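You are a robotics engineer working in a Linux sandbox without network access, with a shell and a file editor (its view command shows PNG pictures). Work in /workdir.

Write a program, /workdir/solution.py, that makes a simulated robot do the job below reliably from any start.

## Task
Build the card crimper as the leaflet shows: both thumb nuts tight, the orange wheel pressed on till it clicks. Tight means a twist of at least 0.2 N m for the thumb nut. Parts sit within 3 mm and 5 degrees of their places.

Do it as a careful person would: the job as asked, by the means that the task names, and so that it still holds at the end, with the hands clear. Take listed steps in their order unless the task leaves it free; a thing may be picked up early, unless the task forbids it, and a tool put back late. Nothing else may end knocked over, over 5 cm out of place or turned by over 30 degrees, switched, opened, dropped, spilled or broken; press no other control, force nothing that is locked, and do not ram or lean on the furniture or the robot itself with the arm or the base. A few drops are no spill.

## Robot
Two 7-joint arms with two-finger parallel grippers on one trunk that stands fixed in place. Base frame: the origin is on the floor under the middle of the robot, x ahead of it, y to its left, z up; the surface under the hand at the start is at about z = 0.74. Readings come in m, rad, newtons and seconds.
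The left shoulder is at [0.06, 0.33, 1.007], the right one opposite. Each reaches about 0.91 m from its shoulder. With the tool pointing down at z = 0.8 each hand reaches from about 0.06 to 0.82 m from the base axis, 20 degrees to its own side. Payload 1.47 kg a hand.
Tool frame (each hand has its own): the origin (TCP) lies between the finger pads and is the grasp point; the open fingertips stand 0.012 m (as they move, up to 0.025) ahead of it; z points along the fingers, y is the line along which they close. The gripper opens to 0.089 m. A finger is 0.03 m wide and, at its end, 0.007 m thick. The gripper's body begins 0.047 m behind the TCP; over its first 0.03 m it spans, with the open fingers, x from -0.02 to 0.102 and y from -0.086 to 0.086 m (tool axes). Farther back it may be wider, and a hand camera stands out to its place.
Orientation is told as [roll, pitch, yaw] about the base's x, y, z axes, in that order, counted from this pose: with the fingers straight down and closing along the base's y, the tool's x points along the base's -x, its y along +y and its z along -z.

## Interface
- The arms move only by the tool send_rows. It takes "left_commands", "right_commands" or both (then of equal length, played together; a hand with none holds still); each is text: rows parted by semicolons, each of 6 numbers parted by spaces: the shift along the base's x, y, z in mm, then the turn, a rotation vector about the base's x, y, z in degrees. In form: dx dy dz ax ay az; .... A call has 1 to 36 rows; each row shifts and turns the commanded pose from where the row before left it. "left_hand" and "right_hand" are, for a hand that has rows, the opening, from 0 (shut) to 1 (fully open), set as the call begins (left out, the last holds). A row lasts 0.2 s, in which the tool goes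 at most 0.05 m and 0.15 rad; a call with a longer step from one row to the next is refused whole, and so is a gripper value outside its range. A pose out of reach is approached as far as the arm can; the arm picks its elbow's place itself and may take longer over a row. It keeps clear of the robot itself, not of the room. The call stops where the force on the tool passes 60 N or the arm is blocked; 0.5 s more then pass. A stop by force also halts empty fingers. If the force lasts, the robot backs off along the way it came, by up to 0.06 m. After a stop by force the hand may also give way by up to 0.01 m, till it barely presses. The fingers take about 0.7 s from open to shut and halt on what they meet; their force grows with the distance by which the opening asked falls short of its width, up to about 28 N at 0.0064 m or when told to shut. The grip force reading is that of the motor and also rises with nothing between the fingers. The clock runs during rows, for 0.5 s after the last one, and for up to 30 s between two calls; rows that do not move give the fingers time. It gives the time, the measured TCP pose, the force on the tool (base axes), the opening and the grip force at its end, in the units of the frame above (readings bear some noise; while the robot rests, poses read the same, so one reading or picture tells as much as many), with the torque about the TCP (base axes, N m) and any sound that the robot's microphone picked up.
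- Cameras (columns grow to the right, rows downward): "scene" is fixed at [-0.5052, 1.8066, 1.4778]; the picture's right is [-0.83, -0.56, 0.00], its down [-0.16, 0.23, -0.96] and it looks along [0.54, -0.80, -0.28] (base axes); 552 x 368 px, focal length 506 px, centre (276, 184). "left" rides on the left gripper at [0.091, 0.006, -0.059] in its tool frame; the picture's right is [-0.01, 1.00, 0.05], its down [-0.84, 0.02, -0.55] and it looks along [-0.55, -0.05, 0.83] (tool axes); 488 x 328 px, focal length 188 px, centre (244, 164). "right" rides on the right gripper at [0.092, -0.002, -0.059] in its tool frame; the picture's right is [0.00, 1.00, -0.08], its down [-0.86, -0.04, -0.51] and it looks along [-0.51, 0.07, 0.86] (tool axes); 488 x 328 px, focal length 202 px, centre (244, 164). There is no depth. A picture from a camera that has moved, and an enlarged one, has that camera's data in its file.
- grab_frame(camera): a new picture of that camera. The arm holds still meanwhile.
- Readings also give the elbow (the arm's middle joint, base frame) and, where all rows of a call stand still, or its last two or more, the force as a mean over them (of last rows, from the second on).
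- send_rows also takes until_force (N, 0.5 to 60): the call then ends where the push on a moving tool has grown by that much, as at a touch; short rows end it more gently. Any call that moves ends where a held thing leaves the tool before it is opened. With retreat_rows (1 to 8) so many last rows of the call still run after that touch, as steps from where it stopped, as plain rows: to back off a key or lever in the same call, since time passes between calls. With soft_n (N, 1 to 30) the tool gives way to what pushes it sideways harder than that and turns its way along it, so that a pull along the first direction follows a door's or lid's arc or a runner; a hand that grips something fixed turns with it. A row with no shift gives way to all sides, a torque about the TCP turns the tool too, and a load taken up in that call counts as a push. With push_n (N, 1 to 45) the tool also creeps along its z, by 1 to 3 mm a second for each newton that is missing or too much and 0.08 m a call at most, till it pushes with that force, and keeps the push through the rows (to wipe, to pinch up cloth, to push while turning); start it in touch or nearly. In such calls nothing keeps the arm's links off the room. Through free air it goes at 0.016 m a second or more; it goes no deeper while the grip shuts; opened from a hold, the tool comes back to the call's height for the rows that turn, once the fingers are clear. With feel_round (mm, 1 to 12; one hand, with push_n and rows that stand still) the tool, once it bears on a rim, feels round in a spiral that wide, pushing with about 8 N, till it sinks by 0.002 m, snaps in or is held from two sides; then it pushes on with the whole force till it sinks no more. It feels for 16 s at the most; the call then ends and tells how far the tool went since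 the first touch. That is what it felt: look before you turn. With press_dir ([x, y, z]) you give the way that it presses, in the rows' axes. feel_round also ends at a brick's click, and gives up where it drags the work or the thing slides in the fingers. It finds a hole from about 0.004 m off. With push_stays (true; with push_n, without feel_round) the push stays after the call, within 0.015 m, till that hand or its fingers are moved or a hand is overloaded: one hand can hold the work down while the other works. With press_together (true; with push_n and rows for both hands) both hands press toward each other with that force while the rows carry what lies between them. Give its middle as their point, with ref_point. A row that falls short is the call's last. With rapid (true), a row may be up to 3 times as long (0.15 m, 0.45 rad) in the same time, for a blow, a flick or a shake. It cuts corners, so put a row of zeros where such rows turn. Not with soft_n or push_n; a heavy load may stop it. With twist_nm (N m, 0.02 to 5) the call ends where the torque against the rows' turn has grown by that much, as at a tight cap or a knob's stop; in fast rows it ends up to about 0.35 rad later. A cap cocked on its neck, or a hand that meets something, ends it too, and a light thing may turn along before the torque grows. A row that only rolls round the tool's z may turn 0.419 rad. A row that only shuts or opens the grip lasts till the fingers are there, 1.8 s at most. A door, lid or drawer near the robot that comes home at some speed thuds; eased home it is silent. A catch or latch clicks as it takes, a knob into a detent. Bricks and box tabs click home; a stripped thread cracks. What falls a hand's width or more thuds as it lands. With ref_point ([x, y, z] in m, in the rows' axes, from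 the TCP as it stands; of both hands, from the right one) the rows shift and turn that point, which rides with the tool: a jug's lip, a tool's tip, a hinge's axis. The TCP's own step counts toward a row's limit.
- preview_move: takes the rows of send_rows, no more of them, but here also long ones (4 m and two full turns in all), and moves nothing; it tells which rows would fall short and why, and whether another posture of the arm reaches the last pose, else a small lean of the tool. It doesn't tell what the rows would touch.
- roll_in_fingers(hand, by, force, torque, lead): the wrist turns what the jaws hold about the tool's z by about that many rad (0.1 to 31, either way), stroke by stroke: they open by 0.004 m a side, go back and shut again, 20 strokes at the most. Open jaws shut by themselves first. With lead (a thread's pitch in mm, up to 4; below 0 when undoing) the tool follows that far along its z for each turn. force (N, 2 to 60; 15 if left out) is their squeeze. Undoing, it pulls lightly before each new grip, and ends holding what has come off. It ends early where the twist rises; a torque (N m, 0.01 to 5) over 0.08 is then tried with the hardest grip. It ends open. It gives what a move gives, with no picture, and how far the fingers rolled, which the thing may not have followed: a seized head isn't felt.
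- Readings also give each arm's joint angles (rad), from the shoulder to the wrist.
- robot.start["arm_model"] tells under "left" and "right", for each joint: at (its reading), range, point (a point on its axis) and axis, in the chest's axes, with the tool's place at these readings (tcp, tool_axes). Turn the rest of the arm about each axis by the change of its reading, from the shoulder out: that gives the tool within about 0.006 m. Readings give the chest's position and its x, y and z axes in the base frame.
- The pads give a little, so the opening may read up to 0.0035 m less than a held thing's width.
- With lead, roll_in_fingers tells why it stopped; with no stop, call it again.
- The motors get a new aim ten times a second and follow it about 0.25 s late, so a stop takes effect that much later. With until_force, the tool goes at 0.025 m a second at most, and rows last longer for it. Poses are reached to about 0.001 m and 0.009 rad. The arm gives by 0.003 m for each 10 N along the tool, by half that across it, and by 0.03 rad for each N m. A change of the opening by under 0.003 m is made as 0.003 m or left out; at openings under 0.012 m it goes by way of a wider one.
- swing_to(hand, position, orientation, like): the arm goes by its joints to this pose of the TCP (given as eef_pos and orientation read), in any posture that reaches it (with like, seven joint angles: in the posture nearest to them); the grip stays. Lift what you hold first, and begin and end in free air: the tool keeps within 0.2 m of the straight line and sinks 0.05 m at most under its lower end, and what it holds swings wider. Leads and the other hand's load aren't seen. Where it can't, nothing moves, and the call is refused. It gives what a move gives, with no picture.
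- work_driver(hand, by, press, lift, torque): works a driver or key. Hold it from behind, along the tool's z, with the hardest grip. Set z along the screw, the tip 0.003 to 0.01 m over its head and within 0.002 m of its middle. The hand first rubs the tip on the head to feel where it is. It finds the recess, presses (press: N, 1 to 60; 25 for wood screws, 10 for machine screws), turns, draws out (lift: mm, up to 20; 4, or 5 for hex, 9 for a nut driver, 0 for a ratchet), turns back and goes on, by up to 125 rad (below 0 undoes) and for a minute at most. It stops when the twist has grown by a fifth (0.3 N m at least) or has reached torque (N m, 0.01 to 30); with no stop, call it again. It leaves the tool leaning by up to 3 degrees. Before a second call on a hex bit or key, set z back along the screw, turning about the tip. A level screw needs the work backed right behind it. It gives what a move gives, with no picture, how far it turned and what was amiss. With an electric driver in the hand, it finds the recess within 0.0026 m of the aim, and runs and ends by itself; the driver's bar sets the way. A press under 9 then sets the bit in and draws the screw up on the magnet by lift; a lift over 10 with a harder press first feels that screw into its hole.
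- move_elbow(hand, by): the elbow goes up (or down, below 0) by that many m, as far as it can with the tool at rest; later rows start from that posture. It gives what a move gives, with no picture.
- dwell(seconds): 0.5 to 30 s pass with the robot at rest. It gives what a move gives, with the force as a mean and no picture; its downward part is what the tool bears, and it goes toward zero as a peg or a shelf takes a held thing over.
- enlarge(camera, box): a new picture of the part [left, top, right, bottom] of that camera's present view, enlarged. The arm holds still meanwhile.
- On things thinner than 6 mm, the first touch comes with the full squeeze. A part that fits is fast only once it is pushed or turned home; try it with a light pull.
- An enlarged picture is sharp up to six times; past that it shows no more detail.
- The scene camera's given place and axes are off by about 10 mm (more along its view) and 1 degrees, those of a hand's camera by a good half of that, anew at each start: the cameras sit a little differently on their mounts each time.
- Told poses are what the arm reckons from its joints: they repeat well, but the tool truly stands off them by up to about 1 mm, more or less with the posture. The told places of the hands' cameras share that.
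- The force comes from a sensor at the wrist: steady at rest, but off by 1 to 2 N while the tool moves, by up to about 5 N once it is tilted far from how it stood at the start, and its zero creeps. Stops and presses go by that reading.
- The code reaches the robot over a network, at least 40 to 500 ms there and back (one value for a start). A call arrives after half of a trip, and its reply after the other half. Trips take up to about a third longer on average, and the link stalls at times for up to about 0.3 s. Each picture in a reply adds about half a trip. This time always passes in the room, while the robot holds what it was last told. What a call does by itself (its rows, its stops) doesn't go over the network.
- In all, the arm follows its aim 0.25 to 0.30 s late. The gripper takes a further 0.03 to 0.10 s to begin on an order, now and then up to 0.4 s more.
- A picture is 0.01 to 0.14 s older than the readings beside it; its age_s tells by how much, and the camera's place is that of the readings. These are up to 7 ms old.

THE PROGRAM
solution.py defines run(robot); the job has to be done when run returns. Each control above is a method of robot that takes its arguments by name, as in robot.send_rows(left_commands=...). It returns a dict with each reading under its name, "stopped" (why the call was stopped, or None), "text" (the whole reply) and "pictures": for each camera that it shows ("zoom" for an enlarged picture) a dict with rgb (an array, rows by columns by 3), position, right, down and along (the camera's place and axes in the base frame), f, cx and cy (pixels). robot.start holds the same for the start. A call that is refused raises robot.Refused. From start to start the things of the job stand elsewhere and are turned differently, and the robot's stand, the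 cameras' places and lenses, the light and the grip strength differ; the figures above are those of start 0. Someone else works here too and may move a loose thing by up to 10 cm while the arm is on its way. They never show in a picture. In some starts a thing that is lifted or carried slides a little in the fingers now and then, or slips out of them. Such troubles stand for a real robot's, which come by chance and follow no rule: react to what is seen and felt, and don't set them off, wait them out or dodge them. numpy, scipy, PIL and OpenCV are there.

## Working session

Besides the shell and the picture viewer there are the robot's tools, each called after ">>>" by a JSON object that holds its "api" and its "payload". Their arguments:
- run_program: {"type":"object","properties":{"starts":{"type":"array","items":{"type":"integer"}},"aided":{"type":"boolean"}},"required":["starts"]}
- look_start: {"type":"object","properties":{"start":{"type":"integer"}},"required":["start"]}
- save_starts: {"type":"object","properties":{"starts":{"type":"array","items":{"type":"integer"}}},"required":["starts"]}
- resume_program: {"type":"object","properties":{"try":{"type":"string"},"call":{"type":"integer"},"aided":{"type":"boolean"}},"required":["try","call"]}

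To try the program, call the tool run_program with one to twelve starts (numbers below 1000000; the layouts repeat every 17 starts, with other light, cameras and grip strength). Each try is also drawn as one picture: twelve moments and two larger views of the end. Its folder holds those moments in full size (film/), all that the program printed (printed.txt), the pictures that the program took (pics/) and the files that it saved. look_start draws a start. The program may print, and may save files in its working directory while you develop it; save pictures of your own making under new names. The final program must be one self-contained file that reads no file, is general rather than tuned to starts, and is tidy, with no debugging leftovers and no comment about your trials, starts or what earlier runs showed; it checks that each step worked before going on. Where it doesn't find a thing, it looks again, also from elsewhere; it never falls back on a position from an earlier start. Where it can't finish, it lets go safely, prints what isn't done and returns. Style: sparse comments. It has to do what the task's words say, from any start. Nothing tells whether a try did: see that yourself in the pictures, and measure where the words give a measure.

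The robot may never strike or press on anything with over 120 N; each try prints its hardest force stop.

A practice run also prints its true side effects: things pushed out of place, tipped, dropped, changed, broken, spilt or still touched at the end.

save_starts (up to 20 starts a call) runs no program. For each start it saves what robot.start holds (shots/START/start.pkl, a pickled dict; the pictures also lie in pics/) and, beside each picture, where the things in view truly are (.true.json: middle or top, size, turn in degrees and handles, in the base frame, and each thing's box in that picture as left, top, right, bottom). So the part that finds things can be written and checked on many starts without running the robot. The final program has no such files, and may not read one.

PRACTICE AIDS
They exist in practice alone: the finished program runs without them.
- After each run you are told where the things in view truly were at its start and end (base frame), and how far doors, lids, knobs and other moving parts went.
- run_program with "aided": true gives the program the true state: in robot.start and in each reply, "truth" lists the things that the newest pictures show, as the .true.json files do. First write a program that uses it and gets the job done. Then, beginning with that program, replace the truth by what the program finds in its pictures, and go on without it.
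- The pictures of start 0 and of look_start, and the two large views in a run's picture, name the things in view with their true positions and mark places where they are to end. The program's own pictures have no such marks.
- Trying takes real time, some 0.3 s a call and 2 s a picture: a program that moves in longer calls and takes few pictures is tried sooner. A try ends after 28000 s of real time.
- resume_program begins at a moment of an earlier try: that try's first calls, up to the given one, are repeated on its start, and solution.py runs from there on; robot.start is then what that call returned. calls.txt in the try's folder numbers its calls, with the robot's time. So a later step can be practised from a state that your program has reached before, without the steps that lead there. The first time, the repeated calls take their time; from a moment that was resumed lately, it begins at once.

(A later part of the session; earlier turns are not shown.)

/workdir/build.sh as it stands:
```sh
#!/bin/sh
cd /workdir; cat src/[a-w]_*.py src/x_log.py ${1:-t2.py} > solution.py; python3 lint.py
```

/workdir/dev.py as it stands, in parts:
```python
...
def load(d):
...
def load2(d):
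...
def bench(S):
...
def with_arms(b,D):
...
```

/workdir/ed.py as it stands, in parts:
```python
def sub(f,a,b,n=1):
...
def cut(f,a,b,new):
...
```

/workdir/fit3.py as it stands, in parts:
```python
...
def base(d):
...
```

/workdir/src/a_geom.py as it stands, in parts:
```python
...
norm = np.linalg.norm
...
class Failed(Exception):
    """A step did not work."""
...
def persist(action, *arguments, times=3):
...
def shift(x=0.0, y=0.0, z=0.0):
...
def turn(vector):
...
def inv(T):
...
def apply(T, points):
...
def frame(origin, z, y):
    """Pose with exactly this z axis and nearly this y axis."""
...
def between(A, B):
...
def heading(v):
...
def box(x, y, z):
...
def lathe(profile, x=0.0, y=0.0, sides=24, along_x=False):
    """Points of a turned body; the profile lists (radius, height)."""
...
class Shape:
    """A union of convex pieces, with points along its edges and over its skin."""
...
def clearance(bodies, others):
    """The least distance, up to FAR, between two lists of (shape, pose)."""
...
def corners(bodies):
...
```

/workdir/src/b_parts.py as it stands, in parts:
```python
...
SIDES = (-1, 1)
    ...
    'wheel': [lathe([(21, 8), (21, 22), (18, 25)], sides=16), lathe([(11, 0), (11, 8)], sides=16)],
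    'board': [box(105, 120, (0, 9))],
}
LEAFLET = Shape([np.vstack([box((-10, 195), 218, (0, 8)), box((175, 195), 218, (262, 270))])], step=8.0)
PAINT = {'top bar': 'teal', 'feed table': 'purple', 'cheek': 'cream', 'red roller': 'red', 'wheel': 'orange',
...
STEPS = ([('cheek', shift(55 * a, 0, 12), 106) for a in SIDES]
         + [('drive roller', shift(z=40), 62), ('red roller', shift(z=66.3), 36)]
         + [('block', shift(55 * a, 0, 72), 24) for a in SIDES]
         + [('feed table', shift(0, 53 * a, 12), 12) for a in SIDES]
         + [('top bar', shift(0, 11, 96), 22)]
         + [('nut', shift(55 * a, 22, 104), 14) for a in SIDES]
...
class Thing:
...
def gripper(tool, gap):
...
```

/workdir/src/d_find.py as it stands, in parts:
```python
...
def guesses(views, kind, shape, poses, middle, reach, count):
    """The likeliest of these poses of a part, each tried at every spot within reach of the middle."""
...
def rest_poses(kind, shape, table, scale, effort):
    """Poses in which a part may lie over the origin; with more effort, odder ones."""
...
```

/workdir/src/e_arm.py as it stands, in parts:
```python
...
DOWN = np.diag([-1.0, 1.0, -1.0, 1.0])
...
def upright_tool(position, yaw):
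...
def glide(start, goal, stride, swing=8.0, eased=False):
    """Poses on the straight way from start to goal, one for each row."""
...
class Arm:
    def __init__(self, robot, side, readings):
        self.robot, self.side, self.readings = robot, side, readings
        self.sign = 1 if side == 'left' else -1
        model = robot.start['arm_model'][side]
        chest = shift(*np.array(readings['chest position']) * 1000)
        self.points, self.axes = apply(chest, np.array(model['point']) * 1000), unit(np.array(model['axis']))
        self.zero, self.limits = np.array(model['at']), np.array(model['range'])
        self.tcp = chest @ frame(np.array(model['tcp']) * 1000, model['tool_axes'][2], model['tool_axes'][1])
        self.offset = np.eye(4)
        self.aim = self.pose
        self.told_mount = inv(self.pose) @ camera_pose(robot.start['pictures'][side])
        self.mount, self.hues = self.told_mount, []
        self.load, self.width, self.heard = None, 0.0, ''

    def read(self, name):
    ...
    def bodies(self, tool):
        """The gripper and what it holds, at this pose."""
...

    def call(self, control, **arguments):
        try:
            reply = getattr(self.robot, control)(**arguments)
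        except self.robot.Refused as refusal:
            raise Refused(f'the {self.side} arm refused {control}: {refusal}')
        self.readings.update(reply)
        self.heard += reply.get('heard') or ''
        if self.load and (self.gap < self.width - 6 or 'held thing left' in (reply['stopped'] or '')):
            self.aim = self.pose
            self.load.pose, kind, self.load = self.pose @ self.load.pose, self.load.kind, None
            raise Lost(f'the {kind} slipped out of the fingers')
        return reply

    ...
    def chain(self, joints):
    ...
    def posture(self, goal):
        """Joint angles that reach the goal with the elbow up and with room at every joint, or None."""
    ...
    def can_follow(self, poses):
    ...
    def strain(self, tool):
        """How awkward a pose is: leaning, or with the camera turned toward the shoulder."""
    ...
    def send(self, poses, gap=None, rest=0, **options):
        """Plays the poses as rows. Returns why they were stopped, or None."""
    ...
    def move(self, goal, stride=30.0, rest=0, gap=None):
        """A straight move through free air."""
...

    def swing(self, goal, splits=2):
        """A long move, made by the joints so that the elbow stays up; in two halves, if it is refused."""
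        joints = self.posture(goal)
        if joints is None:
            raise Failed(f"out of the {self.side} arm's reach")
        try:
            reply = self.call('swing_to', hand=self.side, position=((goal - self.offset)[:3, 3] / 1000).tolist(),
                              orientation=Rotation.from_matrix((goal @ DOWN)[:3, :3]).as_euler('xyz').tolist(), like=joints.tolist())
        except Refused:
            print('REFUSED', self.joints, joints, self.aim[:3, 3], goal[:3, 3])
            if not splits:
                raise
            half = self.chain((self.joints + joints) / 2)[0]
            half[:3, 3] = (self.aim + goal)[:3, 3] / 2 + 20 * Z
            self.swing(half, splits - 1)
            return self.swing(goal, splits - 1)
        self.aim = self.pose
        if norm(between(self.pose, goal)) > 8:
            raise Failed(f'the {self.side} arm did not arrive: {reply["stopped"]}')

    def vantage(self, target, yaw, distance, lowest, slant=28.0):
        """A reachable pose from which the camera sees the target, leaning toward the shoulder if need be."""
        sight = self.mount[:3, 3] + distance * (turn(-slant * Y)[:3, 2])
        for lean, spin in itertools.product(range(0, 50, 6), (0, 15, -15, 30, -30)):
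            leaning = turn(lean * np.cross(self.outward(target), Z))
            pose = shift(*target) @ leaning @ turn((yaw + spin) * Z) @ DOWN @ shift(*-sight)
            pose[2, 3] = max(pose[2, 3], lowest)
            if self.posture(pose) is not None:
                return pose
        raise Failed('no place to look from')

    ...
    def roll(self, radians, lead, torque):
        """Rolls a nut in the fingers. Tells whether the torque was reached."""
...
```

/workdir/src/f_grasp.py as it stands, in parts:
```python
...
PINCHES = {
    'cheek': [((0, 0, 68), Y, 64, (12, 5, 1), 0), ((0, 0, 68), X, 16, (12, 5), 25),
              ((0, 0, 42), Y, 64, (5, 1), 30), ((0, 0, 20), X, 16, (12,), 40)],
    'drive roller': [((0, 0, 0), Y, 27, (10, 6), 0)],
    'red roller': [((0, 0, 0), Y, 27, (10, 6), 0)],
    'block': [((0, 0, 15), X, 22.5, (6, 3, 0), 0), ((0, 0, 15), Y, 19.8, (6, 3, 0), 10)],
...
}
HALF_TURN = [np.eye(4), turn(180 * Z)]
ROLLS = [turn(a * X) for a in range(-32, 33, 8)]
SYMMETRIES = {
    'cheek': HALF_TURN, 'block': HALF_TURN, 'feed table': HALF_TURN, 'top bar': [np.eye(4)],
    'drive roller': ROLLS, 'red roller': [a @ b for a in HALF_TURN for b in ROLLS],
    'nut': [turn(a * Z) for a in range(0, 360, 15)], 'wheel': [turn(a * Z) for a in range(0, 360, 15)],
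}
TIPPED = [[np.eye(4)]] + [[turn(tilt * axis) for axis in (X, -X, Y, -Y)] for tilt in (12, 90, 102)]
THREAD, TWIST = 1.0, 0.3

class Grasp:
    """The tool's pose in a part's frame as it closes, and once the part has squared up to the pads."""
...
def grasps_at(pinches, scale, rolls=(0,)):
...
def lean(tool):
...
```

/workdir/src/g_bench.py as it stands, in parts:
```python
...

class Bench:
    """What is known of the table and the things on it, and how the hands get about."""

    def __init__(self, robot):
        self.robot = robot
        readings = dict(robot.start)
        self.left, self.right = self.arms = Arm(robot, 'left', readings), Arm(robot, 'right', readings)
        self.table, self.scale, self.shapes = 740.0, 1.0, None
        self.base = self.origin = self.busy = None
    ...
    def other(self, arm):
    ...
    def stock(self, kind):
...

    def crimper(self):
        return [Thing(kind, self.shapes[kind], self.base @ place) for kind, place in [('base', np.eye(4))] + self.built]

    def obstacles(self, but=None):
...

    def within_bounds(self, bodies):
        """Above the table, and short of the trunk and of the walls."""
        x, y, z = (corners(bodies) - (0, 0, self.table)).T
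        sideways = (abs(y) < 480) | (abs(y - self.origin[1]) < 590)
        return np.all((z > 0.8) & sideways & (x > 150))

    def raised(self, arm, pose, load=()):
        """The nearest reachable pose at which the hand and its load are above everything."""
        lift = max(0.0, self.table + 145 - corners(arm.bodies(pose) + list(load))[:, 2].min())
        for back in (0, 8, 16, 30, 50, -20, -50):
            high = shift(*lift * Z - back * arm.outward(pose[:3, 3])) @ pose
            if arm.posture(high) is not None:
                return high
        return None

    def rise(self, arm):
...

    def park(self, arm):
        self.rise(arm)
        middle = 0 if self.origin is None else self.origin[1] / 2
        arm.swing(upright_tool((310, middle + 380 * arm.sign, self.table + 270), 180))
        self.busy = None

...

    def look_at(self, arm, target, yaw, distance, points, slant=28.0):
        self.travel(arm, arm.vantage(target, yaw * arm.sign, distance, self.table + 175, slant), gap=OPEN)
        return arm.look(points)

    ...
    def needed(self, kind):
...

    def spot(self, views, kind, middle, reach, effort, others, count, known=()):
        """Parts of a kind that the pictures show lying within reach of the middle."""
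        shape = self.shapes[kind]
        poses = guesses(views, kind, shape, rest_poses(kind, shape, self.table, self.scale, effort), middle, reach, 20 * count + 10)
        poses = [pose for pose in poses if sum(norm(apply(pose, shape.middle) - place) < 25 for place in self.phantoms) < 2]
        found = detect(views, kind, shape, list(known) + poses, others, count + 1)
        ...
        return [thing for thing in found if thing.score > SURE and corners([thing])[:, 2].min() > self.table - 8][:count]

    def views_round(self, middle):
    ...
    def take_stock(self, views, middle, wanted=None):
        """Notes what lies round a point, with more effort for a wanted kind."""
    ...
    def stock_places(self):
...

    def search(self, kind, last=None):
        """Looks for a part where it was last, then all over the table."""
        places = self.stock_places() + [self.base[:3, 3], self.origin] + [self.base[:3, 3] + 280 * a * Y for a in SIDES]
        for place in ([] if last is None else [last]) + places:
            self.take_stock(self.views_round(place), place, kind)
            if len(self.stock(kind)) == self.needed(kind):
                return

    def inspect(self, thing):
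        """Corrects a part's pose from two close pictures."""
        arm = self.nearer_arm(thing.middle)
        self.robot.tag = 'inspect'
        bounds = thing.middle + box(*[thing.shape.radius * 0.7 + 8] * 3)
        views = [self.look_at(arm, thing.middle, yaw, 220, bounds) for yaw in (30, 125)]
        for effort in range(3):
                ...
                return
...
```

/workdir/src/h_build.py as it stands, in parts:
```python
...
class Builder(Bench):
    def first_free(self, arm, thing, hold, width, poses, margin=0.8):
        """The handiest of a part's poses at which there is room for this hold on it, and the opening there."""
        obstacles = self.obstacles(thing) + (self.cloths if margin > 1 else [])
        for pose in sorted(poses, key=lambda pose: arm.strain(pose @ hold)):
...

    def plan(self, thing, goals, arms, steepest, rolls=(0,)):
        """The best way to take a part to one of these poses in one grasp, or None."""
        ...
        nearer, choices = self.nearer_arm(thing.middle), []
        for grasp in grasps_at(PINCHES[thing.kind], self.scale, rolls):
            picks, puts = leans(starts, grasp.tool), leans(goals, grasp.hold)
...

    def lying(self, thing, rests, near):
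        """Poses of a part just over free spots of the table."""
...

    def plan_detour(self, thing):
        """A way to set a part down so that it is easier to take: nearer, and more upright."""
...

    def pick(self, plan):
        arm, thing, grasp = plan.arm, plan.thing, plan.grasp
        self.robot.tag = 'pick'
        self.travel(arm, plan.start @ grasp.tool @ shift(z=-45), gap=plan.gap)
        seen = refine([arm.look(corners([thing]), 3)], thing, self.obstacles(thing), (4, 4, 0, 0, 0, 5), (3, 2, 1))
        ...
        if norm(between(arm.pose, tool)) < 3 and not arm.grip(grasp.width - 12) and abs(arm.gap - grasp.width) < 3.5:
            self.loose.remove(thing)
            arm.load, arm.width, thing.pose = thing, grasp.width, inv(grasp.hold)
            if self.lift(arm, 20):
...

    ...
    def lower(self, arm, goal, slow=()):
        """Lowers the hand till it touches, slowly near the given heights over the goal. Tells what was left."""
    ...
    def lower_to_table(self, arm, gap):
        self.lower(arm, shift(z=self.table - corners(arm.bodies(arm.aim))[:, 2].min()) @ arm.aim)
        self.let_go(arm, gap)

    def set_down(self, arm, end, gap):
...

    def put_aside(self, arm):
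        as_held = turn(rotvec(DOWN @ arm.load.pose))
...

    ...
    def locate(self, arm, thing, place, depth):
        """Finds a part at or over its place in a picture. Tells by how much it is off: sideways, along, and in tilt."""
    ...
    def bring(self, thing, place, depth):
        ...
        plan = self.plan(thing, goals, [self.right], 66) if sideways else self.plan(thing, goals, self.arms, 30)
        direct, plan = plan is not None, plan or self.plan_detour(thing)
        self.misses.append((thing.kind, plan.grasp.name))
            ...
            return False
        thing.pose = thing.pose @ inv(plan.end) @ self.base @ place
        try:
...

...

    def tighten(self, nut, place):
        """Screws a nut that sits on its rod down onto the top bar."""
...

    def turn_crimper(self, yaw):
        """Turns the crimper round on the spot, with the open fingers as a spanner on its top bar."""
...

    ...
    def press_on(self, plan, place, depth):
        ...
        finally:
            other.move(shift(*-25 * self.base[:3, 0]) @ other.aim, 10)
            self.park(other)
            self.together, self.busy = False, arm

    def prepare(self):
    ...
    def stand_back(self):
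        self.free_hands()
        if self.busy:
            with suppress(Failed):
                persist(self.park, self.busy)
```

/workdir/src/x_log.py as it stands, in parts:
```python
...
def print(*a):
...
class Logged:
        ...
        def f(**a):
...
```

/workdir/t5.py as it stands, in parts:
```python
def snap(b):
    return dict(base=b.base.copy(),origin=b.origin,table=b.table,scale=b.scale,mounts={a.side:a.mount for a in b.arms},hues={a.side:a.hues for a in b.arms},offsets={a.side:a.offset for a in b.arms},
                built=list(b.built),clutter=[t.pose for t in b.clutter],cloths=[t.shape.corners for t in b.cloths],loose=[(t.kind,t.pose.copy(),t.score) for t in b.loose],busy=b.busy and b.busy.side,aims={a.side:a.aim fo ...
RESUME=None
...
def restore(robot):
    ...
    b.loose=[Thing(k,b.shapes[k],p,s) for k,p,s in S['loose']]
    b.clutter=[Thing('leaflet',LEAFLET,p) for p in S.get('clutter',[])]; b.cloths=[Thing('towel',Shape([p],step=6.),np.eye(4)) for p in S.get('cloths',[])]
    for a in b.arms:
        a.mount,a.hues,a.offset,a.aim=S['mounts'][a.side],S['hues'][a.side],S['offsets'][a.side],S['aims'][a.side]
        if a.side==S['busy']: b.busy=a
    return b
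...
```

View /tmp/m.png

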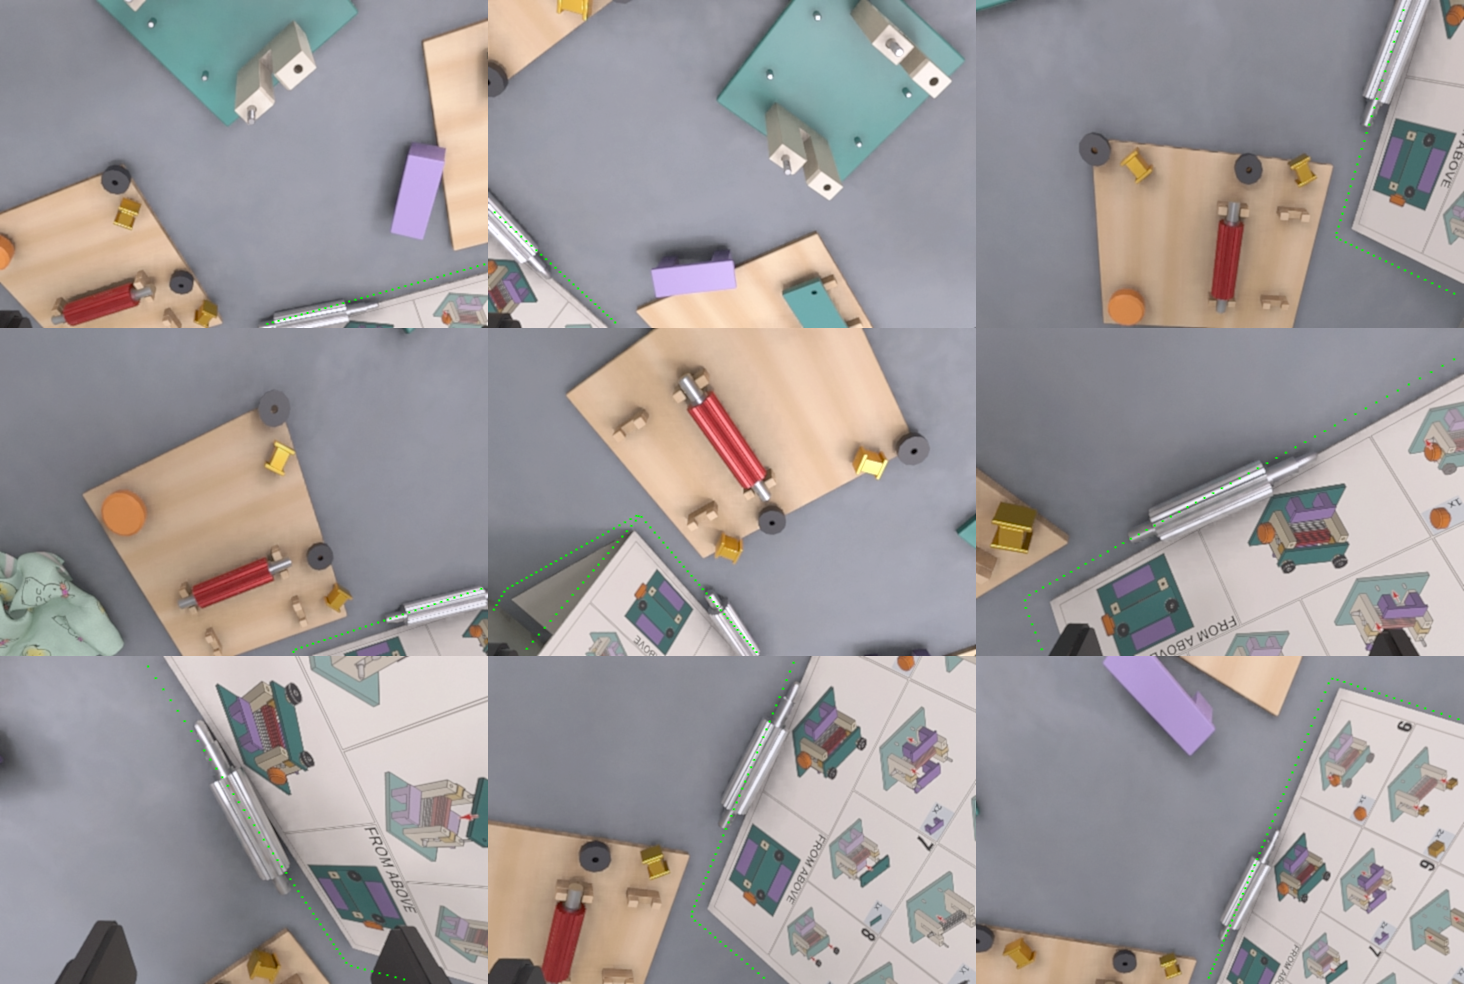

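```bash
cd /workdir && for f in runs/02[2-7]_start*/log.txt; do grep -E -A14 "slipped|left the tool" $f | grep -E "slipped|left the tool|spot.*;" | awk -v f=$f 'BEGIN{p=0} /slipped|left the tool/{print f, $0; p=1; next} p==1{print "      ",$0; p=0}' | grep -v TROUBLE | cut -c1-150; done; sed -n 75,210p src/a_geom.py
```

```text
runs/022_start13/log.txt    [182] heard: thud | stopped (right hand): the held thing left the tool
          spot wheel 0 0.86 [ 428 -325  761] T180 h0.6;
runs/024_start207/log.txt    [333] heard: thud | stopped (left hand): the held thing left the tool
runs/024_start207/log.txt LOST the feed table slipped out of the fingers [572.6  145.4  902.79]
          spot feed table 0 0.84 [690  72 763] T9 h-1.6; 0.79 [579 171 767] T0 h8.3;
runs/024_start214/log.txt    [209] stopped (left hand): the held thing left the tool
runs/024_start214/log.txt LOST the cheek slipped out of the fingers [482.84  38.09 934.87]
          spot cheek 0 0.79 [587 -15 787] T0 h0.9; 0.50 [ 619 -202  797] T4 h10.3;
runs/024_start214/log.txt    [665] stopped in row 1 (left hand): the held thing left the tool
runs/024_start214/log.txt LOST the top bar slipped out of the fingers [608.19 260.9  795.55]
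          spot top bar 0 0.79 [609 260 771] T0 h19.6; 0.38 [609 265 760] T3 h5.9;
runs/025_start214/log.txt    [145] the left tool went since the first touch: [-0.0009, 0.0012, -0.0547] | stopped in row 1 (left hand): the held thing
runs/025_start214/log.txt LOST the cheek slipped out of the fingers [457.14  48.61 827.19]
          spot cheek 0 0.81 [771 321 794] T0 h7.7;
runs/025_start214/log.txt    [248] stopped in row 6 (left hand): the held thing left the tool
runs/025_start214/log.txt LOST the cheek slipped out of the fingers [406.77 -43.94 902.1 ]
          spot cheek 0 0.47 [624 159 795] T3 h6.8; 0.30 [ 574 -206  794] T3 h7.3;
runs/027_start207/log.txt    [247] stopped in row 4 (right hand): the held thing left the tool
runs/027_start207/log.txt LOST the block slipped out of the fingers [ 736.65 -436.96  821.43]
          spot block 0 0.78 [ 753 -491  749] T180 h-0.8; 0.32 [ 695 -621  751] T90 h1.0;
runs/027_start207/log.txt    [344] heard: thud | stopped in row 7 (left hand): the held thing left the tool
runs/027_start207/log.txt LOST the feed table slipped out of the fingers [587.21 209.12 903.92]
          spot feed table 0 0.80 [690  72 763] T9 h-1.6; 0.77 [586 205 767] T0 h8.3;
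runs/027_start209/log.txt    [548] heard: thud | stopped (right hand): the held thing left the tool
runs/027_start209/log.txt LOST the wheel slipped out of the fingers [ 500.82 -166.22  896.07]
          spot wheel 0 0.80 [639   6 747] T0 h0.6;
runs/027_start216/log.txt    [269] heard: thud | stopped (right hand): the held thing left the tool
          spot wheel 0 0.45 [ 546 -335  751] T171 h3.9;
runs/027_start216/log.txt    [343] heard: thud | stopped in row 7 (left hand): the held thing left the tool
runs/027_start216/log.txt LOST the feed table slipped out of the fingers [594.02 368.14 897.73]
          spot feed table 0 0.81 [625 347 761] T0 h9.1; 0.80 [682 231 761] T0 h9.2;
runs/027_start218/log.txt    [143] heard: thud | stopped (left hand): the held thing left the tool
runs/027_start218/log.txt LOST the cheek slipped out of the fingers [480.    -1.31 940.16]
          spot cheek 0 0.43 [ 249 -109  793] T0 h7.4; 0.33 [235 -74 791] T1 h5.6;
runs/027_start218/log.txt    [769] heard: thud | stopped (right hand): the held thing left the tool
          spot wheel 0 0.93 [ 622 -350  766] T180 h8.5;
runs/027_start219/log.txt    [114] stopped in row 6 (left hand): the held thing left the tool
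runs/027_start219/log.txt LOST the cheek slipped out of the fingers [731.16 211.05 909.75]
          spot cheek 0 0.85 [739 317 791] T0 h9.7; 0.85 [726 213 790] T0 h9.5;
runs/027_start219/log.txt    [168] stopped in row 6 (left hand): the held thing left the tool
runs/027_start219/log.txt LOST the cheek slipped out of the fingers [736.98 317.4  902.05]
          spot cheek 0 0.84 [733 322 790] T0 h9.5;
runs/027_start219/log.txt    [223] heard: thud | stopped (right hand): the held thing left the tool
runs/027_start219/log.txt LOST the drive roller slipped out of the fingers [531.13 -33.84 907.49]
          spot drive roller 2 0.39 [778 -65 798] T25 h22.8; 0.34 [ 781 -124  783] T23 h12.2;
def nudged(T, step):
    """T shifted by step[:3] and turned about its own origin by step[3:6], in the outer axes."""
    out = turn(step[3:6]) @ T
    out[:3, 3] = T[:3, 3] + step[:3]
    return out


def between(A, B):
    return np.r_[B[:3, 3] - A[:3, 3], rotvec(B @ inv(A))]


def heading(v):
    return np.degrees(np.arctan2(v[1], v[0]))


def angle(a, b):
    return np.degrees(np.arccos(np.clip(unit(a) @ unit(b), -1, 1)))


def wrap(a):
    return (a + 180) % 360 - 180


# ---------------------------------------------------------------- shapes

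class Convex:
    """Convex hull of some points, with its planes and creases."""

    def __init__(self, points):
        self.points = np.asarray(points, float)
        hull = ConvexHull(self.points)
        normals = hull.equations[:, :3]
        self.planes = hull.equations[np.unique(hull.equations.round(5) + 0.0, axis=0, return_index=True)[1]]
        self.facets = self.points[hull.simplices], normals
        creases = {}
        for i, k in itertools.product(range(len(normals)), range(3)):
            j = hull.neighbors[i, k]
            if normals[i] @ normals[j] < 0.9999:
                creases[tuple(sorted(np.delete(hull.simplices[i], k)))] = normals[i], normals[j]
        self.creases = [(self.points[a], self.points[b], *creases[a, b]) for a, b in sorted(creases)]

    def distance(self, points):
        return (points @ self.planes[:, :3].T + self.planes[:, 3]).max(-1)

    def hides(self, points, eye, margin):
        start = points @ self.planes[:, :3].T + self.planes[:, 3] - margin
        slope = self.planes[:, :3] @ eye + self.planes[:, 3] - margin - start
        t = -start / np.where(np.abs(slope) < 1e-9, 1e-9, slope)
        first = np.where(slope < -1e-9, t, 0).max(1).clip(0, None)
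        return first < np.where(slope >= -1e-9, t, 1).min(1).clip(None, 1)


def box(x, y, z):
    spans = [s if np.ndim(s) else (-s, s) for s in (x, y, z)]
    return np.array(list(itertools.product(*spans)), float)


def lathe(profile, x=0.0, y=0.0, sides=24, along_x=False):
    """Points of a turned body; the profile lists (radius, height)."""
    a = np.arange(sides) * 2 * np.pi / sides
    points = np.vstack([np.c_[x + r * np.cos(a), y + r * np.sin(a), np.full(sides, h)] for r, h in profile])
    return points[:, [2, 0, 1]] if along_x else points


class Shape:
    """A union of convex pieces, with points along its edges and over its skin."""

    def __init__(self, pieces, holes=(), scale=1.0, step=2.0):
        self.pieces = [Convex(p * scale) for p in pieces]
        rows = []
        for index, piece in enumerate(self.pieces):
            for a, b, n1, n2 in piece.creases:
                count = max(1, int(norm(b - a) / scale / step + 0.437))
                rows += [np.r_[a + (b - a) * (k + 0.5) / count, unit(b - a), n1, n2, index] for k in range(count)]
        rows = np.array(rows)
        p, n1, n2 = rows[:, :3], rows[:, 6:9], rows[:, 9:12]
        seam = self.distance(p + 0.05 * (n1 + n2)) < 0
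        for a, b in ((n1, n2), (n2, n1)):
            onward = unit(b - a * (a * b).sum(1, keepdims=True))
            seam |= self.distance(p + 0.2 * onward - 0.01 * a) < 0
        rows = list(rows[~seam])
        for x, y, z, radius, up in holes:
            for a in np.arange(16) * np.pi / 8:
                c, s = np.cos(a), np.sin(a)
                rows.append(np.r_[scale * np.array([x + radius * c, y + radius * s, z]), -s, c, 0, up * Z, up * Z, -1])
        rows = np.array(rows)
        self.edge, self.tangent, self.n1, self.n2 = (rows[:, k:k + 3] for k in (0, 3, 6, 9))
        self.owner = rows[:, 12].astype(int)
        self.sharp = ((self.n1 * self.n2).sum(1) < 0.8) | (self.owner < 0)
        self.corners = np.vstack([piece.points for piece in self.pieces])
        self.low, self.high = self.corners.min(0), self.corners.max(0)
        self.middle = (self.low + self.high) / 2
        self.radius = norm(self.high - self.middle)
        self.skin, self.skin_normal = self.scatter(400)

    def scatter(self, count):
        triangles, normals = (np.vstack([piece.facets[k] for piece in self.pieces]) for k in (0, 1))
        area = norm(np.cross(triangles[:, 1] - triangles[:, 0], triangles[:, 2] - triangles[:, 0]), axis=1)
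        chosen = np.searchsorted(np.cumsum(area), (np.arange(count) + 0.5) / count * area.sum())
        mix = np.random.default_rng(0).dirichlet(np.ones(3), count)
        points = np.einsum('ij,ijk->ik', mix, triangles[chosen])
        outer = self.distance(points + 0.1 * normals[chosen]) > 0
        return points[outer], normals[chosen][outer]

    def distance(self, points):
        return np.min([piece.distance(points) for piece in self.pieces], axis=0)

    def nearest(self, points):
        points = points[np.all((points > self.low - FAR) & (points < self.high + FAR), axis=1)]
        return self.distance(points).min() if len(points) else FAR

    def hides(self, points, eye, margin=-0.03):
        return np.any([piece.hides(points, eye, margin) for piece in self.pieces], axis=0)

    def edges_seen(self, eye):
        f1, f2 = (((eye - self.edge) * n).sum(1) > 0 for n in (self.n1, self.n2))
        index = np.flatnonzero((f1 != f2) | (f1 & self.sharp))
        return index[~self.hides(self.edge[index], eye)]


def clearance(bodies, others):
    """The least distance, up to FAR, between two lists of (shape, pose)."""
    least = FAR
    for (a, A), (b, B) in itertools.product(bodies, others):
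        if norm(apply(A, a.middle) - apply(B, b.middle)) < a.radius + b.radius + FAR:
            T = inv(A) @ B
            least = min(least, a.nearest(apply(T, b.edge)), b.nearest(apply(inv(T), a.edge)))
    return least


def corners(bodies):
    return np.vstack([apply(pose, shape.corners) for shape, pose in bodies])
```

```bash
cd /workdir && export OMP_NUM_THREADS=1 OPENBLAS_NUM_THREADS=1; cat > q.py <<'E'
exec(open('/workdir/dev.py').read())
for run in sorted(glob.glob('/workdir/runs/02[47]_start*')):
    D=pickle.load(open(run+'/log.pkl','rb')); out=[]; L=D['log']
    for i,e in enumerate(L):
        if 'snap' in (e['reply'].get('heard') or ''):
            out=[round(float(norm(x['reply']['right_contact_force'][:2]))) for x in L[i-5:i+1] if x['name']=='send_rows']
    b=with_arms(bench(D['state']),D); prev=dict(D['start']); sags=[]
    for e in L:
        if e['name']=='swing_to':
            a=b.left if e['args']['hand']=='left' else b.right
            j0,j1=np.array(prev[a.side+'_joint angles']),np.array(e['reply'][a.side+'_joint angles'])
            z=[corners(gripper(a.chain(j0+t*(j1-j0))[0],prev[a.side+'_finger_gap']*1000))[:,2].min()-b.table for t in np.linspace(0,1,9)]
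            sags.append((round(min(z)),round(min(z[0],z[-1])-min(z)),round(z[4]-min(z)),e['n']))
        prev=e['read']
    print(run[-3:],out,sorted(sags)[:4], [s for s in sorted(sags)[4:] if s[1]>12 and s[0]<230][:3])
E
python3 q.py
```

```text
204 [] [(122, 31, 0, 579), (123, 30, 0, 558), (124, 22, 0, 544), (124, 22, 0, 565)] [(127, 18, 1, 346)]
205 [5, 8, 11, 16, 18, 22] [(139, 8, 3, 518), (141, 4, 4, 510), (142, 0, 37, 41), (142, 0, 61, 6)] []
206 [] [(139, 0, 0, 419), (141, 0, 61, 6), (144, 0, 10, 189), (144, 0, 10, 240)] []
207 [] [(142, 0, 71, 22), (143, 0, 10, 374), (143, 0, 113, 203), (144, 0, 3, 421)] []
208 [1, 1, 4, 8] [(124, 23, 2, 551), (143, 2, 4, 396), (144, 0, 14, 108), (144, 0, 34, 41)] []
209 [] [(140, 5, 1, 185), (141, 0, 74, 22), (142, 4, 1, 215), (143, 3, 2, 365)] []
210 [5, 9, 14, 14, 17, 19] [(134, 14, 2, 519), (143, 0, 9, 164), (143, 0, 68, 22), (144, 0, 2, 496)] []
211 [10, 15, 18, 20, 23, 25] [(124, 23, 1, 495), (136, 9, 0, 280), (138, 0, 62, 6), (142, 0, 13, 31)] []
212 [4, 8, 11, 13, 16, 19] [(101, 46, 0, 569), (111, 33, 0, 350), (128, 18, 0, 342), (142, 0, 80, 22)] []
213 [1, 6, 10, 14, 19] [(104, 43, 0, 507), (144, 0, 1, 484), (144, 0, 3, 424), (144, 0, 5, 438)] []
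214 [7, 11, 17, 22, 24, 26] [(126, 21, 0, 823), (136, 0, 61, 6), (142, 0, 76, 22), (143, 0, 1, 793)] []
215 [1, 6, 10, 13] [(126, 23, 0, 602), (139, 0, 61, 6), (142, 0, 73, 22), (144, 0, 5, 212)] []
204 [9, 15, 16, 20, 22, 25] [(116, 29, 0, 621), (137, 12, 8, 594), (143, 0, 6, 31), (143, 0, 31, 41)] []
206 [7, 10, 13, 15, 17, 19] [(99, 46, 0, 481), (129, 20, 0, 454), (141, 0, 61, 6), (142, 0, 72, 22)] []
207 [0, 0, 7, 9] [(99, 46, 0, 566), (110, 35, 2, 275), (126, 23, 0, 538), (134, 11, 4, 305)] []
209 [2, 6, 9, 11, 14] [(109, 37, 1, 575), (113, 33, 0, 599), (142, 0, 73, 22), (143, 3, 0, 567)] []
216 [1, 4, 7, 12, 16, 20] [(119, 26, 0, 469), (139, 6, 0, 562), (142, 10, 0, 537), (143, 0, 73, 22)] []
217 [1, 5, 10, 12, 14] [(101, 45, 0, 469), (109, 39, 1, 445), (137, 0, 61, 6), (142, 0, 68, 22)] []
218 [] [(112, 33, 17, 308), (125, 20, 0, 630), (128, 17, 0, 750), (128, 18, 1, 710)] [(132, 15, 2, 670)]
219 [] [(142, 0, 75, 22), (144, 0, 10, 107), (144, 0, 11, 187), (144, 0, 12, 133)] []
220 [1, 6, 11, 15, 19, 18] [(96, 46, 0, 634), (132, 0, 61, 6), (136, 8, 3, 594), (143, 0, 3, 420)] []
```

```bash
cd /workdir && cat ed.py && cp -r src src_027 && cat > e1.py <<'E'
from ed import *
cut('e',"    def swing(self, goal, splits=2):","    def vantage(",'''    def swing(self, goal, joints):
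        """A long move, made by the joints so that the elbow stays up."""
        reply = self.call('swing_to', hand=self.side, position=((goal - self.offset)[:3, 3] / 1000).tolist(),
                          orientation=Rotation.from_matrix((goal @ DOWN)[:3, :3]).as_euler('xyz').tolist(), like=joints.tolist())
        self.aim = self.pose
        if norm(between(self.pose, goal)) > 8:
            raise Failed(f'the {self.side} arm did not arrive: {reply["stopped"]}')

''')
sub('e',"self.load, self.width, self.heard = None, 0.0, ''","self.load, self.width, self.heard, self.parked = None, 0.0, '', False")
sub('e',"    def call(self, control",'''    def bottom(self, tool):
        return corners(self.bodies(tool))[:, 2].min()

    def call(self, control''')
cut('g',"    def park(self, arm):","    def look_at(",'''    def swing(self, arm, goal, splits=2):
        """Swings the hand to the goal; in halves, where it would sag into things or the robot finds no way."""
        joints = arm.posture(goal)
        if joints is None:
            raise Failed(f"out of the {arm.side} arm's reach")
        half = arm.chain((arm.joints + joints) / 2)[0]
        sag = self.table + CRUISE - arm.bottom(half)
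        half = self.raised(arm, half, height=CRUISE + 12)
        if not splits or half is None:
            return arm.swing(goal, joints)
        with suppress(Refused):
            if sag < 8:
                return arm.swing(goal, joints)
        print('  split', sag)
        for pose in (half, goal):
            self.swing(arm, pose, splits - 1)

    def park(self, arm):
        if not arm.parked:
            self.rise(arm)
            middle = 0 if self.origin is None else self.origin[1] / 2
            self.swing(arm, upright_tool((310, middle + 380 * arm.sign, self.table + 270), 180))
            arm.parked = True

    def travel(self, arm, goal, rest=2, gap=None):
        """Takes the hand to the goal, over the top of things; the other hand makes way, unless it is helping."""
        joints, over = arm.posture(goal), self.raised(arm, goal)
        if joints is None or over is None:
            raise Failed(f"out of the {arm.side} arm's reach")
        if not self.together:
            self.park(self.other(arm))
        self.busy, arm.parked = arm, False
        if abs(joints - arm.joints).max() > 0.3 or norm(between(arm.aim, goal)[:2]) > 15:
            self.rise(arm)
            self.swing(arm, over)
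        arm.move(goal, rest=rest, gap=gap)

''')
sub('g',"def raised(self, arm, pose, load=()):","def raised(self, arm, pose, load=(), height=CRUISE):")
sub('g',"self.table + 145 - corners","self.table + height - corners")
sub('g',"class Bench:","CRUISE = 145.0\n\n\nclass Bench:")
sub('h',"shift(z=self.table - corners(arm.bodies(arm.aim))[:, 2].min()) @ arm.aim","shift(z=self.table - arm.bottom(arm.aim)) @ arm.aim")
cut('h',"    def tighten(self, nut, place):","    def turn_crimper(",'''    def corner_hold(self, arm, nut):
        """A pose with shut fingers on a corner of the base, clear of a hand that turns round this nut."""
        swept = [(Shape([lathe([(50, -25), (130, 45), (130, 170), (85, 330)])], step=8.0), shift(*nut))]
        choices = []
        for a, b, bearing, slant, spin in itertools.product(SIDES, SIDES, (90, 115, 65, 140), (20, 28, 36, 44), (0, 90, -90)):
            corner = apply(self.base, np.array([66 * a, 58 * b, 12]) * self.scale)
            tool = turn(bearing * arm.sign * Z) @ turn(slant * Y) @ turn((180 + spin) * Z) @ DOWN
            tips = corners(gripper(tool, 0)[1:])
            tool = shift(*corner - tips[tips[:, 2] < tips[:, 2].min() + 0.5].mean(0)) @ tool
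            choices.append((slant + abs(bearing - 95) / 5 - norm(corner - nut) / 4, tool))
        for _, tool in sorted(choices, key=lambda choice: choice[0]):
            hand = [body for z in (4, 30, 70) for body in gripper(shift(z=z) @ tool, 0)]
            if (self.within_bounds(gripper(shift(z=-6) @ tool, 0)) and clearance(hand, self.obstacles()) > 3
                    and clearance(hand[:1], self.obstacles() + self.cloths) > 10 and clearance(hand[:3], swept) > 5
                    and arm.can_follow([self.raised(arm, tool), tool])):
                return tool
        raise Failed('no room to hold the crimper down')

    def screw(self, arm, tool, undo):
        """Rolls a nut down while the other hand keeps the crimper from turning along. Tells whether it got tight."""
        helper = self.other(arm)
        hold = self.corner_hold(helper, tool[:3, 3])
        self.travel(helper, shift(z=130) @ hold, gap=0)
        helper.move(shift(z=12) @ hold, rest=2)
        if self.lower(helper, hold) > 4:
            raise Failed('the crimper could not be held down')
        helper.send(glide(helper.aim, shift(z=-4) @ hold, 1.5), rest=2)
        print('  holding', helper.side, lean(hold), norm((hold - tool)[:2, 3]), helper.read('contact_force'), between(hold, helper.pose))
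        self.together = True
        try:
            self.travel(arm, tool @ shift(z=-30), gap=NUT_GAP)
            arm.send(glide(arm.aim, tool, 4, eased=True), rest=2, until_force=11)
            for way in [-1] * undo + [1] * 3:
                if arm.roll(31, THREAD, TWIST) if way > 0 else arm.roll(-6, -THREAD, 2 * TWIST):
                    return True
                arm.move(shift(z=arm.pose[2, 3] - tool[2, 3]) @ tool)
            return False
        finally:
            print('  held down', helper.read('contact_force'), between(hold, helper.pose))
            self.together = False
            arm.move(arm.aim @ shift(z=-30), 12)
            self.park(arm)

    def tighten(self, nut, place):
        """Screws a nut that sits on its rod down onto the top bar."""
        arm, tight = self.busy, False
        grasp = Grasp(PINCHES['nut'][0], self.scale, 1, 0, 0, 5)
        tool = min((twin @ grasp.tool for twin in SYMMETRIES['nut']), key=lambda tool: arm.strain(self.base @ place @ tool))
        for _ in range(5):
            self.travel(arm, self.base @ place @ shift(z=45) @ tool, gap=NUT_GAP)
            _, height, _ = self.locate(arm, nut, place, 8)
            if tight and height < 1.6:
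                return
            tight = self.screw(arm, self.base @ place @ shift(z=max(height, 0)) @ tool, undo=tight)
        raise Failed('a nut did not get tight')

''')
sub('f',"THREAD, TWIST = 1.0, 0.3","THREAD, TWIST, NUT_GAP = 1.0, 0.3, 42.0")
sub('h','''            other.move(shift(*-25 * self.base[:3, 0]) @ other.aim, 10)
            self.park(other)
            self.together, self.busy = False, arm
''','''            self.together = False
            other.move(shift(*-25 * self.base[:3, 0]) @ other.aim, 10)
            self.park(other)
''')
sub('h','''        if self.busy:
            with suppress(Failed):
                persist(self.park, self.busy)
''','''        for arm in sorted(self.arms, key=lambda arm: -arm.aim[2, 3]):
            with suppress(Failed):
                persist(self.park, arm)
''')
E
python3 e1.py; grep -n "busy" src/*.py | cut -c1-160
```

```text
def sub(f,a,b,n=1):
    import glob; f=glob.glob(f'/workdir/src/{f}_*.py')[0] if len(f)==1 else f
    s=open(f).read(); assert s.count(a)>=1,(f,a); open(f,'w').write(s.replace(a,b,n))
def cut(f,a,b,new):
    import glob; f=glob.glob(f'/workdir/src/{f}_*.py')[0] if len(f)==1 else f
    s=open(f).read(); i=s.index(a); j=s.index(b,i+1) if b else len(s); open(f,'w').write(s[:i]+new+s[j:])
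src/g_bench.py:14:        self.base = self.origin = self.busy = None
src/g_bench.py:84:        self.busy, arm.parked = arm, False
src/g_bench.py:133:        for arm in sorted(self.arms, key=lambda arm: arm is not self.busy):
src/g_bench.py:220:            pinch = apply(self.base, pin) / self.scale, X, 5.7, (10, 8, 6), slant + 3 * (arm is not self.busy)
src/g_bench.py:232:        return min(self.arms, key=lambda arm: norm(point - arm.points[0]) - 40 * (arm is self.busy))
src/g_bench.py:280:                for arm in sorted(self.arms, key=lambda arm: arm is not self.busy)]
src/h_build.py:320:        arm, tight = self.busy, False
src/h_build.py:342:            for arm, twin in itertools.product((self.busy, self.other(self.busy)), HALF_TURN):
```

```bash
cd /workdir && cat > e2.py <<'E'
from ed import *
cut('h',"            for way in [-1] * undo","        finally:\n            print('  held down'",'''            if undo:
                arm.roll(-6, -THREAD, 2 * TWIST)
            for _ in range(3):
                arm.move(shift(z=arm.pose[2, 3] - tool[2, 3]) @ tool)
                if arm.roll(31, THREAD, TWIST):
                    return True
            return False
''')
sub('b',"LEAFLET = Shape([np.vstack([box((-10, 195), 218, (0, 8)), box((175, 195), 218, (262, 270))])], step=8.0)",
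 "LEAFLET = Shape([np.vstack([box((8, 220), 218, 0), box((199, 220), 218, (262, 270))])], step=8.0)")
sub('b',"""    'board': [box(105, 120, (0, 9))],
""","""    'board': [box(105, 120, (0, 9))],
    'cradles': [box((51 * a, 59 * a), 15, (-21, 1)) for a in SIDES],
""")
sub('f',"""    'drive roller': [((0, 0, 0), Y, 27, (10, 6), 0)],
    'red roller': [((0, 0, 0), Y, 27, (10, 6), 0)],""","""    'drive roller': [((0, 0, 0), Y, 27, (10, 6, 3), 0)],
    'red roller': [((0, 0, 0), Y, 27, (10, 6, 3), 0)],""")
sub('f',"HALF_TURN =","AXLE_PINCHES = [((64 * a, 0, 0), Y, 11.9, (6, 4, 2.5), 0) for a in SIDES]\nHALF_TURN =")
sub('g',"    def within_bounds(",'''    def fence(self, part):
        """The leaflet with a margin in front, as wide as this part leaves room for."""
        for ahead in range(24, 0, -1):
            fence = [(thing.shape, thing.pose @ shift(-ahead)) for thing in self.clutter if thing.kind == 'leaflet']
            if clearance([part], fence) > -0.5:
                return fence
        return []

    def within_bounds(''')
sub('h',"obstacles = self.obstacles(thing) + (self.cloths if margin > 1 else [])","obstacles = self.obstacles(thing) + self.fence(thing) + (self.cloths if margin > 1 else [])")
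sub('h',"def plan(self, thing, goals, arms, steepest, rolls=(0,)):","def plan(self, thing, goals, arms, steepest, rolls=(0,), pinches=None):")
sub('h',"grasps_at(PINCHES[thing.kind], self.scale, rolls):","grasps_at(pinches or PINCHES[thing.kind], self.scale, rolls):")
cut('h',"    def plan_detour(self, thing):","    def pick(",'')
sub('h',"""        self.robot.tag = 'pick'
""","""        self.misses.append((thing.kind, grasp.name))
        self.robot.tag = 'pick'
""")
sub('h',"""            self.loose.remove(thing)
            arm.load,""","""            self.take_away(thing)
            arm.load,""")
sub('g',"    def crimper(self):",'''    def take_away(self, thing):
        self.loose.remove(thing)
        if 'roller' in thing.kind and abs(thing.pose[2, 3] - self.table - 30 * self.scale) < 4:
            self.clutter.append(Thing('cradles', self.shapes['cradles'], frame(thing.pose[:3, 3], Z, np.cross(Z, thing.pose[:3, 0]))))

    def crimper(self):''')
sub('h',"    def put_aside(self, arm):",'''    def make_handy(self, thing):
        """Sets a part down so that it is easier to take: nearer, and more upright."""
        near = self.base[:3, 3] - 250 * Y if thing.kind == 'wheel' else thing.middle
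        for rests in TIPPED:
            plan = self.plan(thing, self.lying(thing, rests, near), self.arms, 66, (0, -10, 10, -22, 22))
            if plan:
                self.pick(plan)
                self.set_down(plan.arm, plan.end, plan.release)
                self.misses.pop()
                return
        self.draw_out(thing)

    def draw_out(self, thing):
        """Draws a roller by its axle out of a corner in which the fingers do not get round it."""
        goals = [shift(z=15) @ thing.pose @ twin for twin in SYMMETRIES[thing.kind]]
        plan = 'roller' in thing.kind and self.plan(thing, goals, self.arms, 46, pinches=AXLE_PINCHES)
        if not plan:
            raise Failed(f'no way to take hold of the {thing.kind}')
        ways = [shift(*40 * a * np.cross(thing.pose[:3, 0], Z)) for a in SIDES]
        way = max(ways, key=lambda way: clearance([(thing.shape, way @ thing.pose)], self.obstacles(thing)))
        self.pick(plan)
        plan.arm.move(way @ plan.arm.aim, 6)
        self.lower_to_table(plan.arm, plan.gap)

    def put_aside(self, arm):''')
cut('h',"        direct, plan = plan is not None","        thing.pose = thing.pose @ inv(plan.end)",'''        if plan is None:
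            self.make_handy(thing)
            return False
        self.pick(plan)
''')
sub('g',"def spot(self, views, kind, middle, reach, effort, others, count, known=()):","def spot(self, views, kind, middle, reach, effort, others, count, known=(), level=0):")
sub('g',"""        poses = guesses(views, kind, shape, rest_poses(kind, shape, self.table, self.scale, effort), middle, reach, 20 * count + 10)
""","""        poses = rest_poses(kind, shape, self.table + level, self.scale, effort)
        poses = guesses(views, kind, shape, poses, middle, reach, 20 * count + 10)
""")
cut('g',"    def search(self, kind, last=None):","    def inspect(",'''    def search(self, kind, last=None):
        """Looks for a part where it was last, then all over the table and on top of the crimper."""
        base = self.base[:3, 3]
        places = self.stock_places() + [base, self.origin + 100 * X] + [base + 280 * a * Y for a in SIDES]
        for place in ([] if last is None else [last]) + places:
            views = self.views_round(place)
            self.take_stock(views, place, kind)
            for level in range(20, 100, 19):
                if len(self.stock(kind)) < self.needed(kind) and norm((place - base)[:2]) < 120:
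                    self.loose += self.spot(views, kind, base, 80, 2, self.obstacles(), 1, level=level)
            if len(self.stock(kind)) == self.needed(kind):
                return

''')
sub('t5.py',"        if a.side==S['busy']: b.busy=a","        a.parked=a.side!=S['busy']\n        if a.side==S['busy']: b.busy=a")
sub('t5.py',"clutter=[t.pose for t in b.clutter]","clutter=[t.pose for t in b.clutter if t.kind=='leaflet'],cradles=[t.pose for t in b.clutter if t.kind=='cradles']")
sub('t5.py',"for p in S.get('clutter',[])];","for p in S.get('clutter',[])]+[Thing('cradles',b.shapes['cradles'],p) for p in S.get('cradles',[])];")
sub('dev.py',"for p in S.get('clutter',[])];","for p in S.get('clutter',[])]+[Thing('cradles',b.shapes['cradles'],p) for p in S.get('cradles',[])];")
E
python3 e2.py; ./mk.py; export OMP_NUM_THREADS=1 OPENBLAS_NUM_THREADS=1; cat > q.py <<'E'
exec(open('/workdir/dev.py').read())
D,arms,V,S=load2('027_start219')
b=with_arms(bench(S),D); b.loose=[t for t in b.loose if t.kind!='drive roller']
vs=[v for v in V if 246<v.n<259]; print([v.n for v in vs])
b.take_stock(vs,np.array([670,-280,736.]),'drive roller')
t=b.stock('drive roller')[0]
vs=[v for v in V if v.n in(261,264)]
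for e in range(3): f=b.spot(vs,t.kind,t.middle,18,e,b.obstacles(t),1,[t.pose])
t.pose=f[0].pose
print([ (inv(b.clutter[0].pose)@p)[0,3] for s,p in b.fence(t)])
kind,place,depth=STEPS[2]
goals=[b.base@place@tw for tw in SYMMETRIES[kind]]
t0=time.time(); print(b.plan(t,goals,b.arms,30),time.time()-t0)
def pick(plan): print('PICK'); raise Failed('x')
b.pick=pick
try: b.make_handy(t)
except Failed as e: print(e,time.time()-t0)
try: b.draw_out(t)
except Failed as e: print(e,time.time()-t0)
E
python3 q.py
```

```text
[249, 250, 253, 254, 257, 258]
   spot drive roller 0 0.57 [821 -60 757] T7 h0.0; 0.38 [ 829 -164  746] T0 h-4.3;
   spot drive roller 1 0.38 [ 829 -164  747] T0 h-3.9; 0.33 [ 809 -155  772] T0 h21.3;
   spot drive roller 2 0.44 [792 -79 793] T24 h21.4; 0.36 [ 814 -149  770] T25 h-4.0;
   spot drive roller 0 0.66 [823 -61 749] T0 h-1.4;
   spot drive roller 1 0.66 [823 -61 749] T0 h-1.4;
   spot drive roller 2 0.66 [823 -61 749] T0 h-1.4;
[np.float64(-7.000000000000114)]
  plan drive roller right ((0, 0, 0), 27, 0, 0, 3) cost 58.000000768396276 lean 23.99999999999977 0.0 gaps 12.000000000000004 20.000000000000004
<__main__.Plan object at 0x7f4eb52a0980> 0.41968655586242676
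  plan drive roller right ((0, 0, 0), 27, 0, 0, 3) cost 58.0 lean 23.99999999999977 0.0 gaps 12.000000000000004 20.000000000000004
PICK
x 1.2638206481933594
  plan drive roller right ((-64, 0, 0), 11.9, 0, 0, 6) cost 0.0 lean 15.999999999999762 15.999999999999762 gaps 19.999999999999996 19.999999999999996
PICK
x 1.3565013408660889
```

```bash
cd /workdir && export OMP_NUM_THREADS=1 OPENBLAS_NUM_THREADS=1; cat > q2.py <<'E'
exec(open('/workdir/dev.py').read())
for run in ['024_start%d'%s for s in (205,208,210,211,212,213,214,215)]+['027_start%d'%s for s in (204,206,207,209,216,217,218,220)]:
    D=pickle.load(open(f'/workdir/runs/{run}/log.pkl','rb'))
    S=[s for s in D['states'].values() if len(s['built'])==10][0]
    b=with_arms(bench(S),D); out=[]; t0=time.time()
    for k in (9,10):
        nut=apply(b.base,STEPS[k][1][:3,3]*b.scale)+30*Z
        for arm in b.arms:
            try:
                h=b.corner_hold(arm,nut); out.append(f'{arm.side[0]} L{lean(h):.0f} d{norm(h[:2,3]-nut[:2]):.0f} b{heading(-h[:3,2]):.0f} c{heading(h[:3,0]):.0f}|')
            except Failed: out.append(arm.side[0]+' NONE|')
    print(run[-3:],b.base[:2,3].round(),round(heading(b.base[:3,0])),*out,round(time.time()-t0,1))
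E
python3 q2.py
```

```text
205 [467.  -1.] -19 l L44 d135 b65 c155| r L36 d159 b-90 c-0| l L36 d137 b90 c-0| r L36 d157 b-115 c-25| 3.3
208 [399. -31.] -113 l NONE| r L36 d141 b-65 c25| l L36 d155 b115 c115| r NONE| 5.2
210 [388. -27.] -69 l NONE| r L36 d148 b-90 c-0| l NONE| r NONE| 5.7
211 [424. -59.] -114 l NONE| r NONE| l L36 d146 b90 c-0| r NONE| 5.7
212 [464. -85.] -163 l L36 d150 b115 c25| r NONE| l L36 d151 b90 c-0| r L44 d129 b-65 c25| 4.5
213 [ 432. -121.] -116 l NONE| r L44 d141 b-115 c-25| l L36 d144 b90 c-0| r NONE| 5.1
214 [433.   1.] -119 l NONE| r L44 d139 b-115 c-25| l L36 d142 b65 c155| r NONE| 5.5
215 [389.  17.] 50 l L36 d141 b115 c25| r NONE| l NONE| r L36 d163 b-90 c-0| 4.8
204 [454. 119.] 116 l L36 d160 b90 c180| r NONE| l NONE| r L36 d139 b-115 c-25| 4.6
206 [380. -57.] -56 l NONE| r L36 d163 b-90 c-0| l L36 d141 b65 c155| r NONE| 4.7
207 [406. -81.] -21 l L44 d130 b65 c155| r L36 d154 b-90 c-0| l L36 d133 b90 c-0| r L28 d150 b-115 c-25| 3.1
209 [420.  -3.] 112 l L36 d153 b65 c65| r NONE| l NONE| r L36 d139 b-115 c-25| 5.0
216 [385.  56.] -119 l NONE| r NONE| l L36 d150 b90 c180| r NONE| 5.4
217 [411. -27.] -66 l NONE| r L36 d155 b-115 c-115| l L36 d141 b65 c155| r NONE| 4.9
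218 [394.  25.] -174 l L44 d137 b90 c180| r NONE| l L36 d140 b90 c-0| r NONE| 4.8
220 [394.  16.] -14 l L44 d125 b65 c155| r L36 d147 b-90 c-0| l NONE| r NONE| 5.4
```

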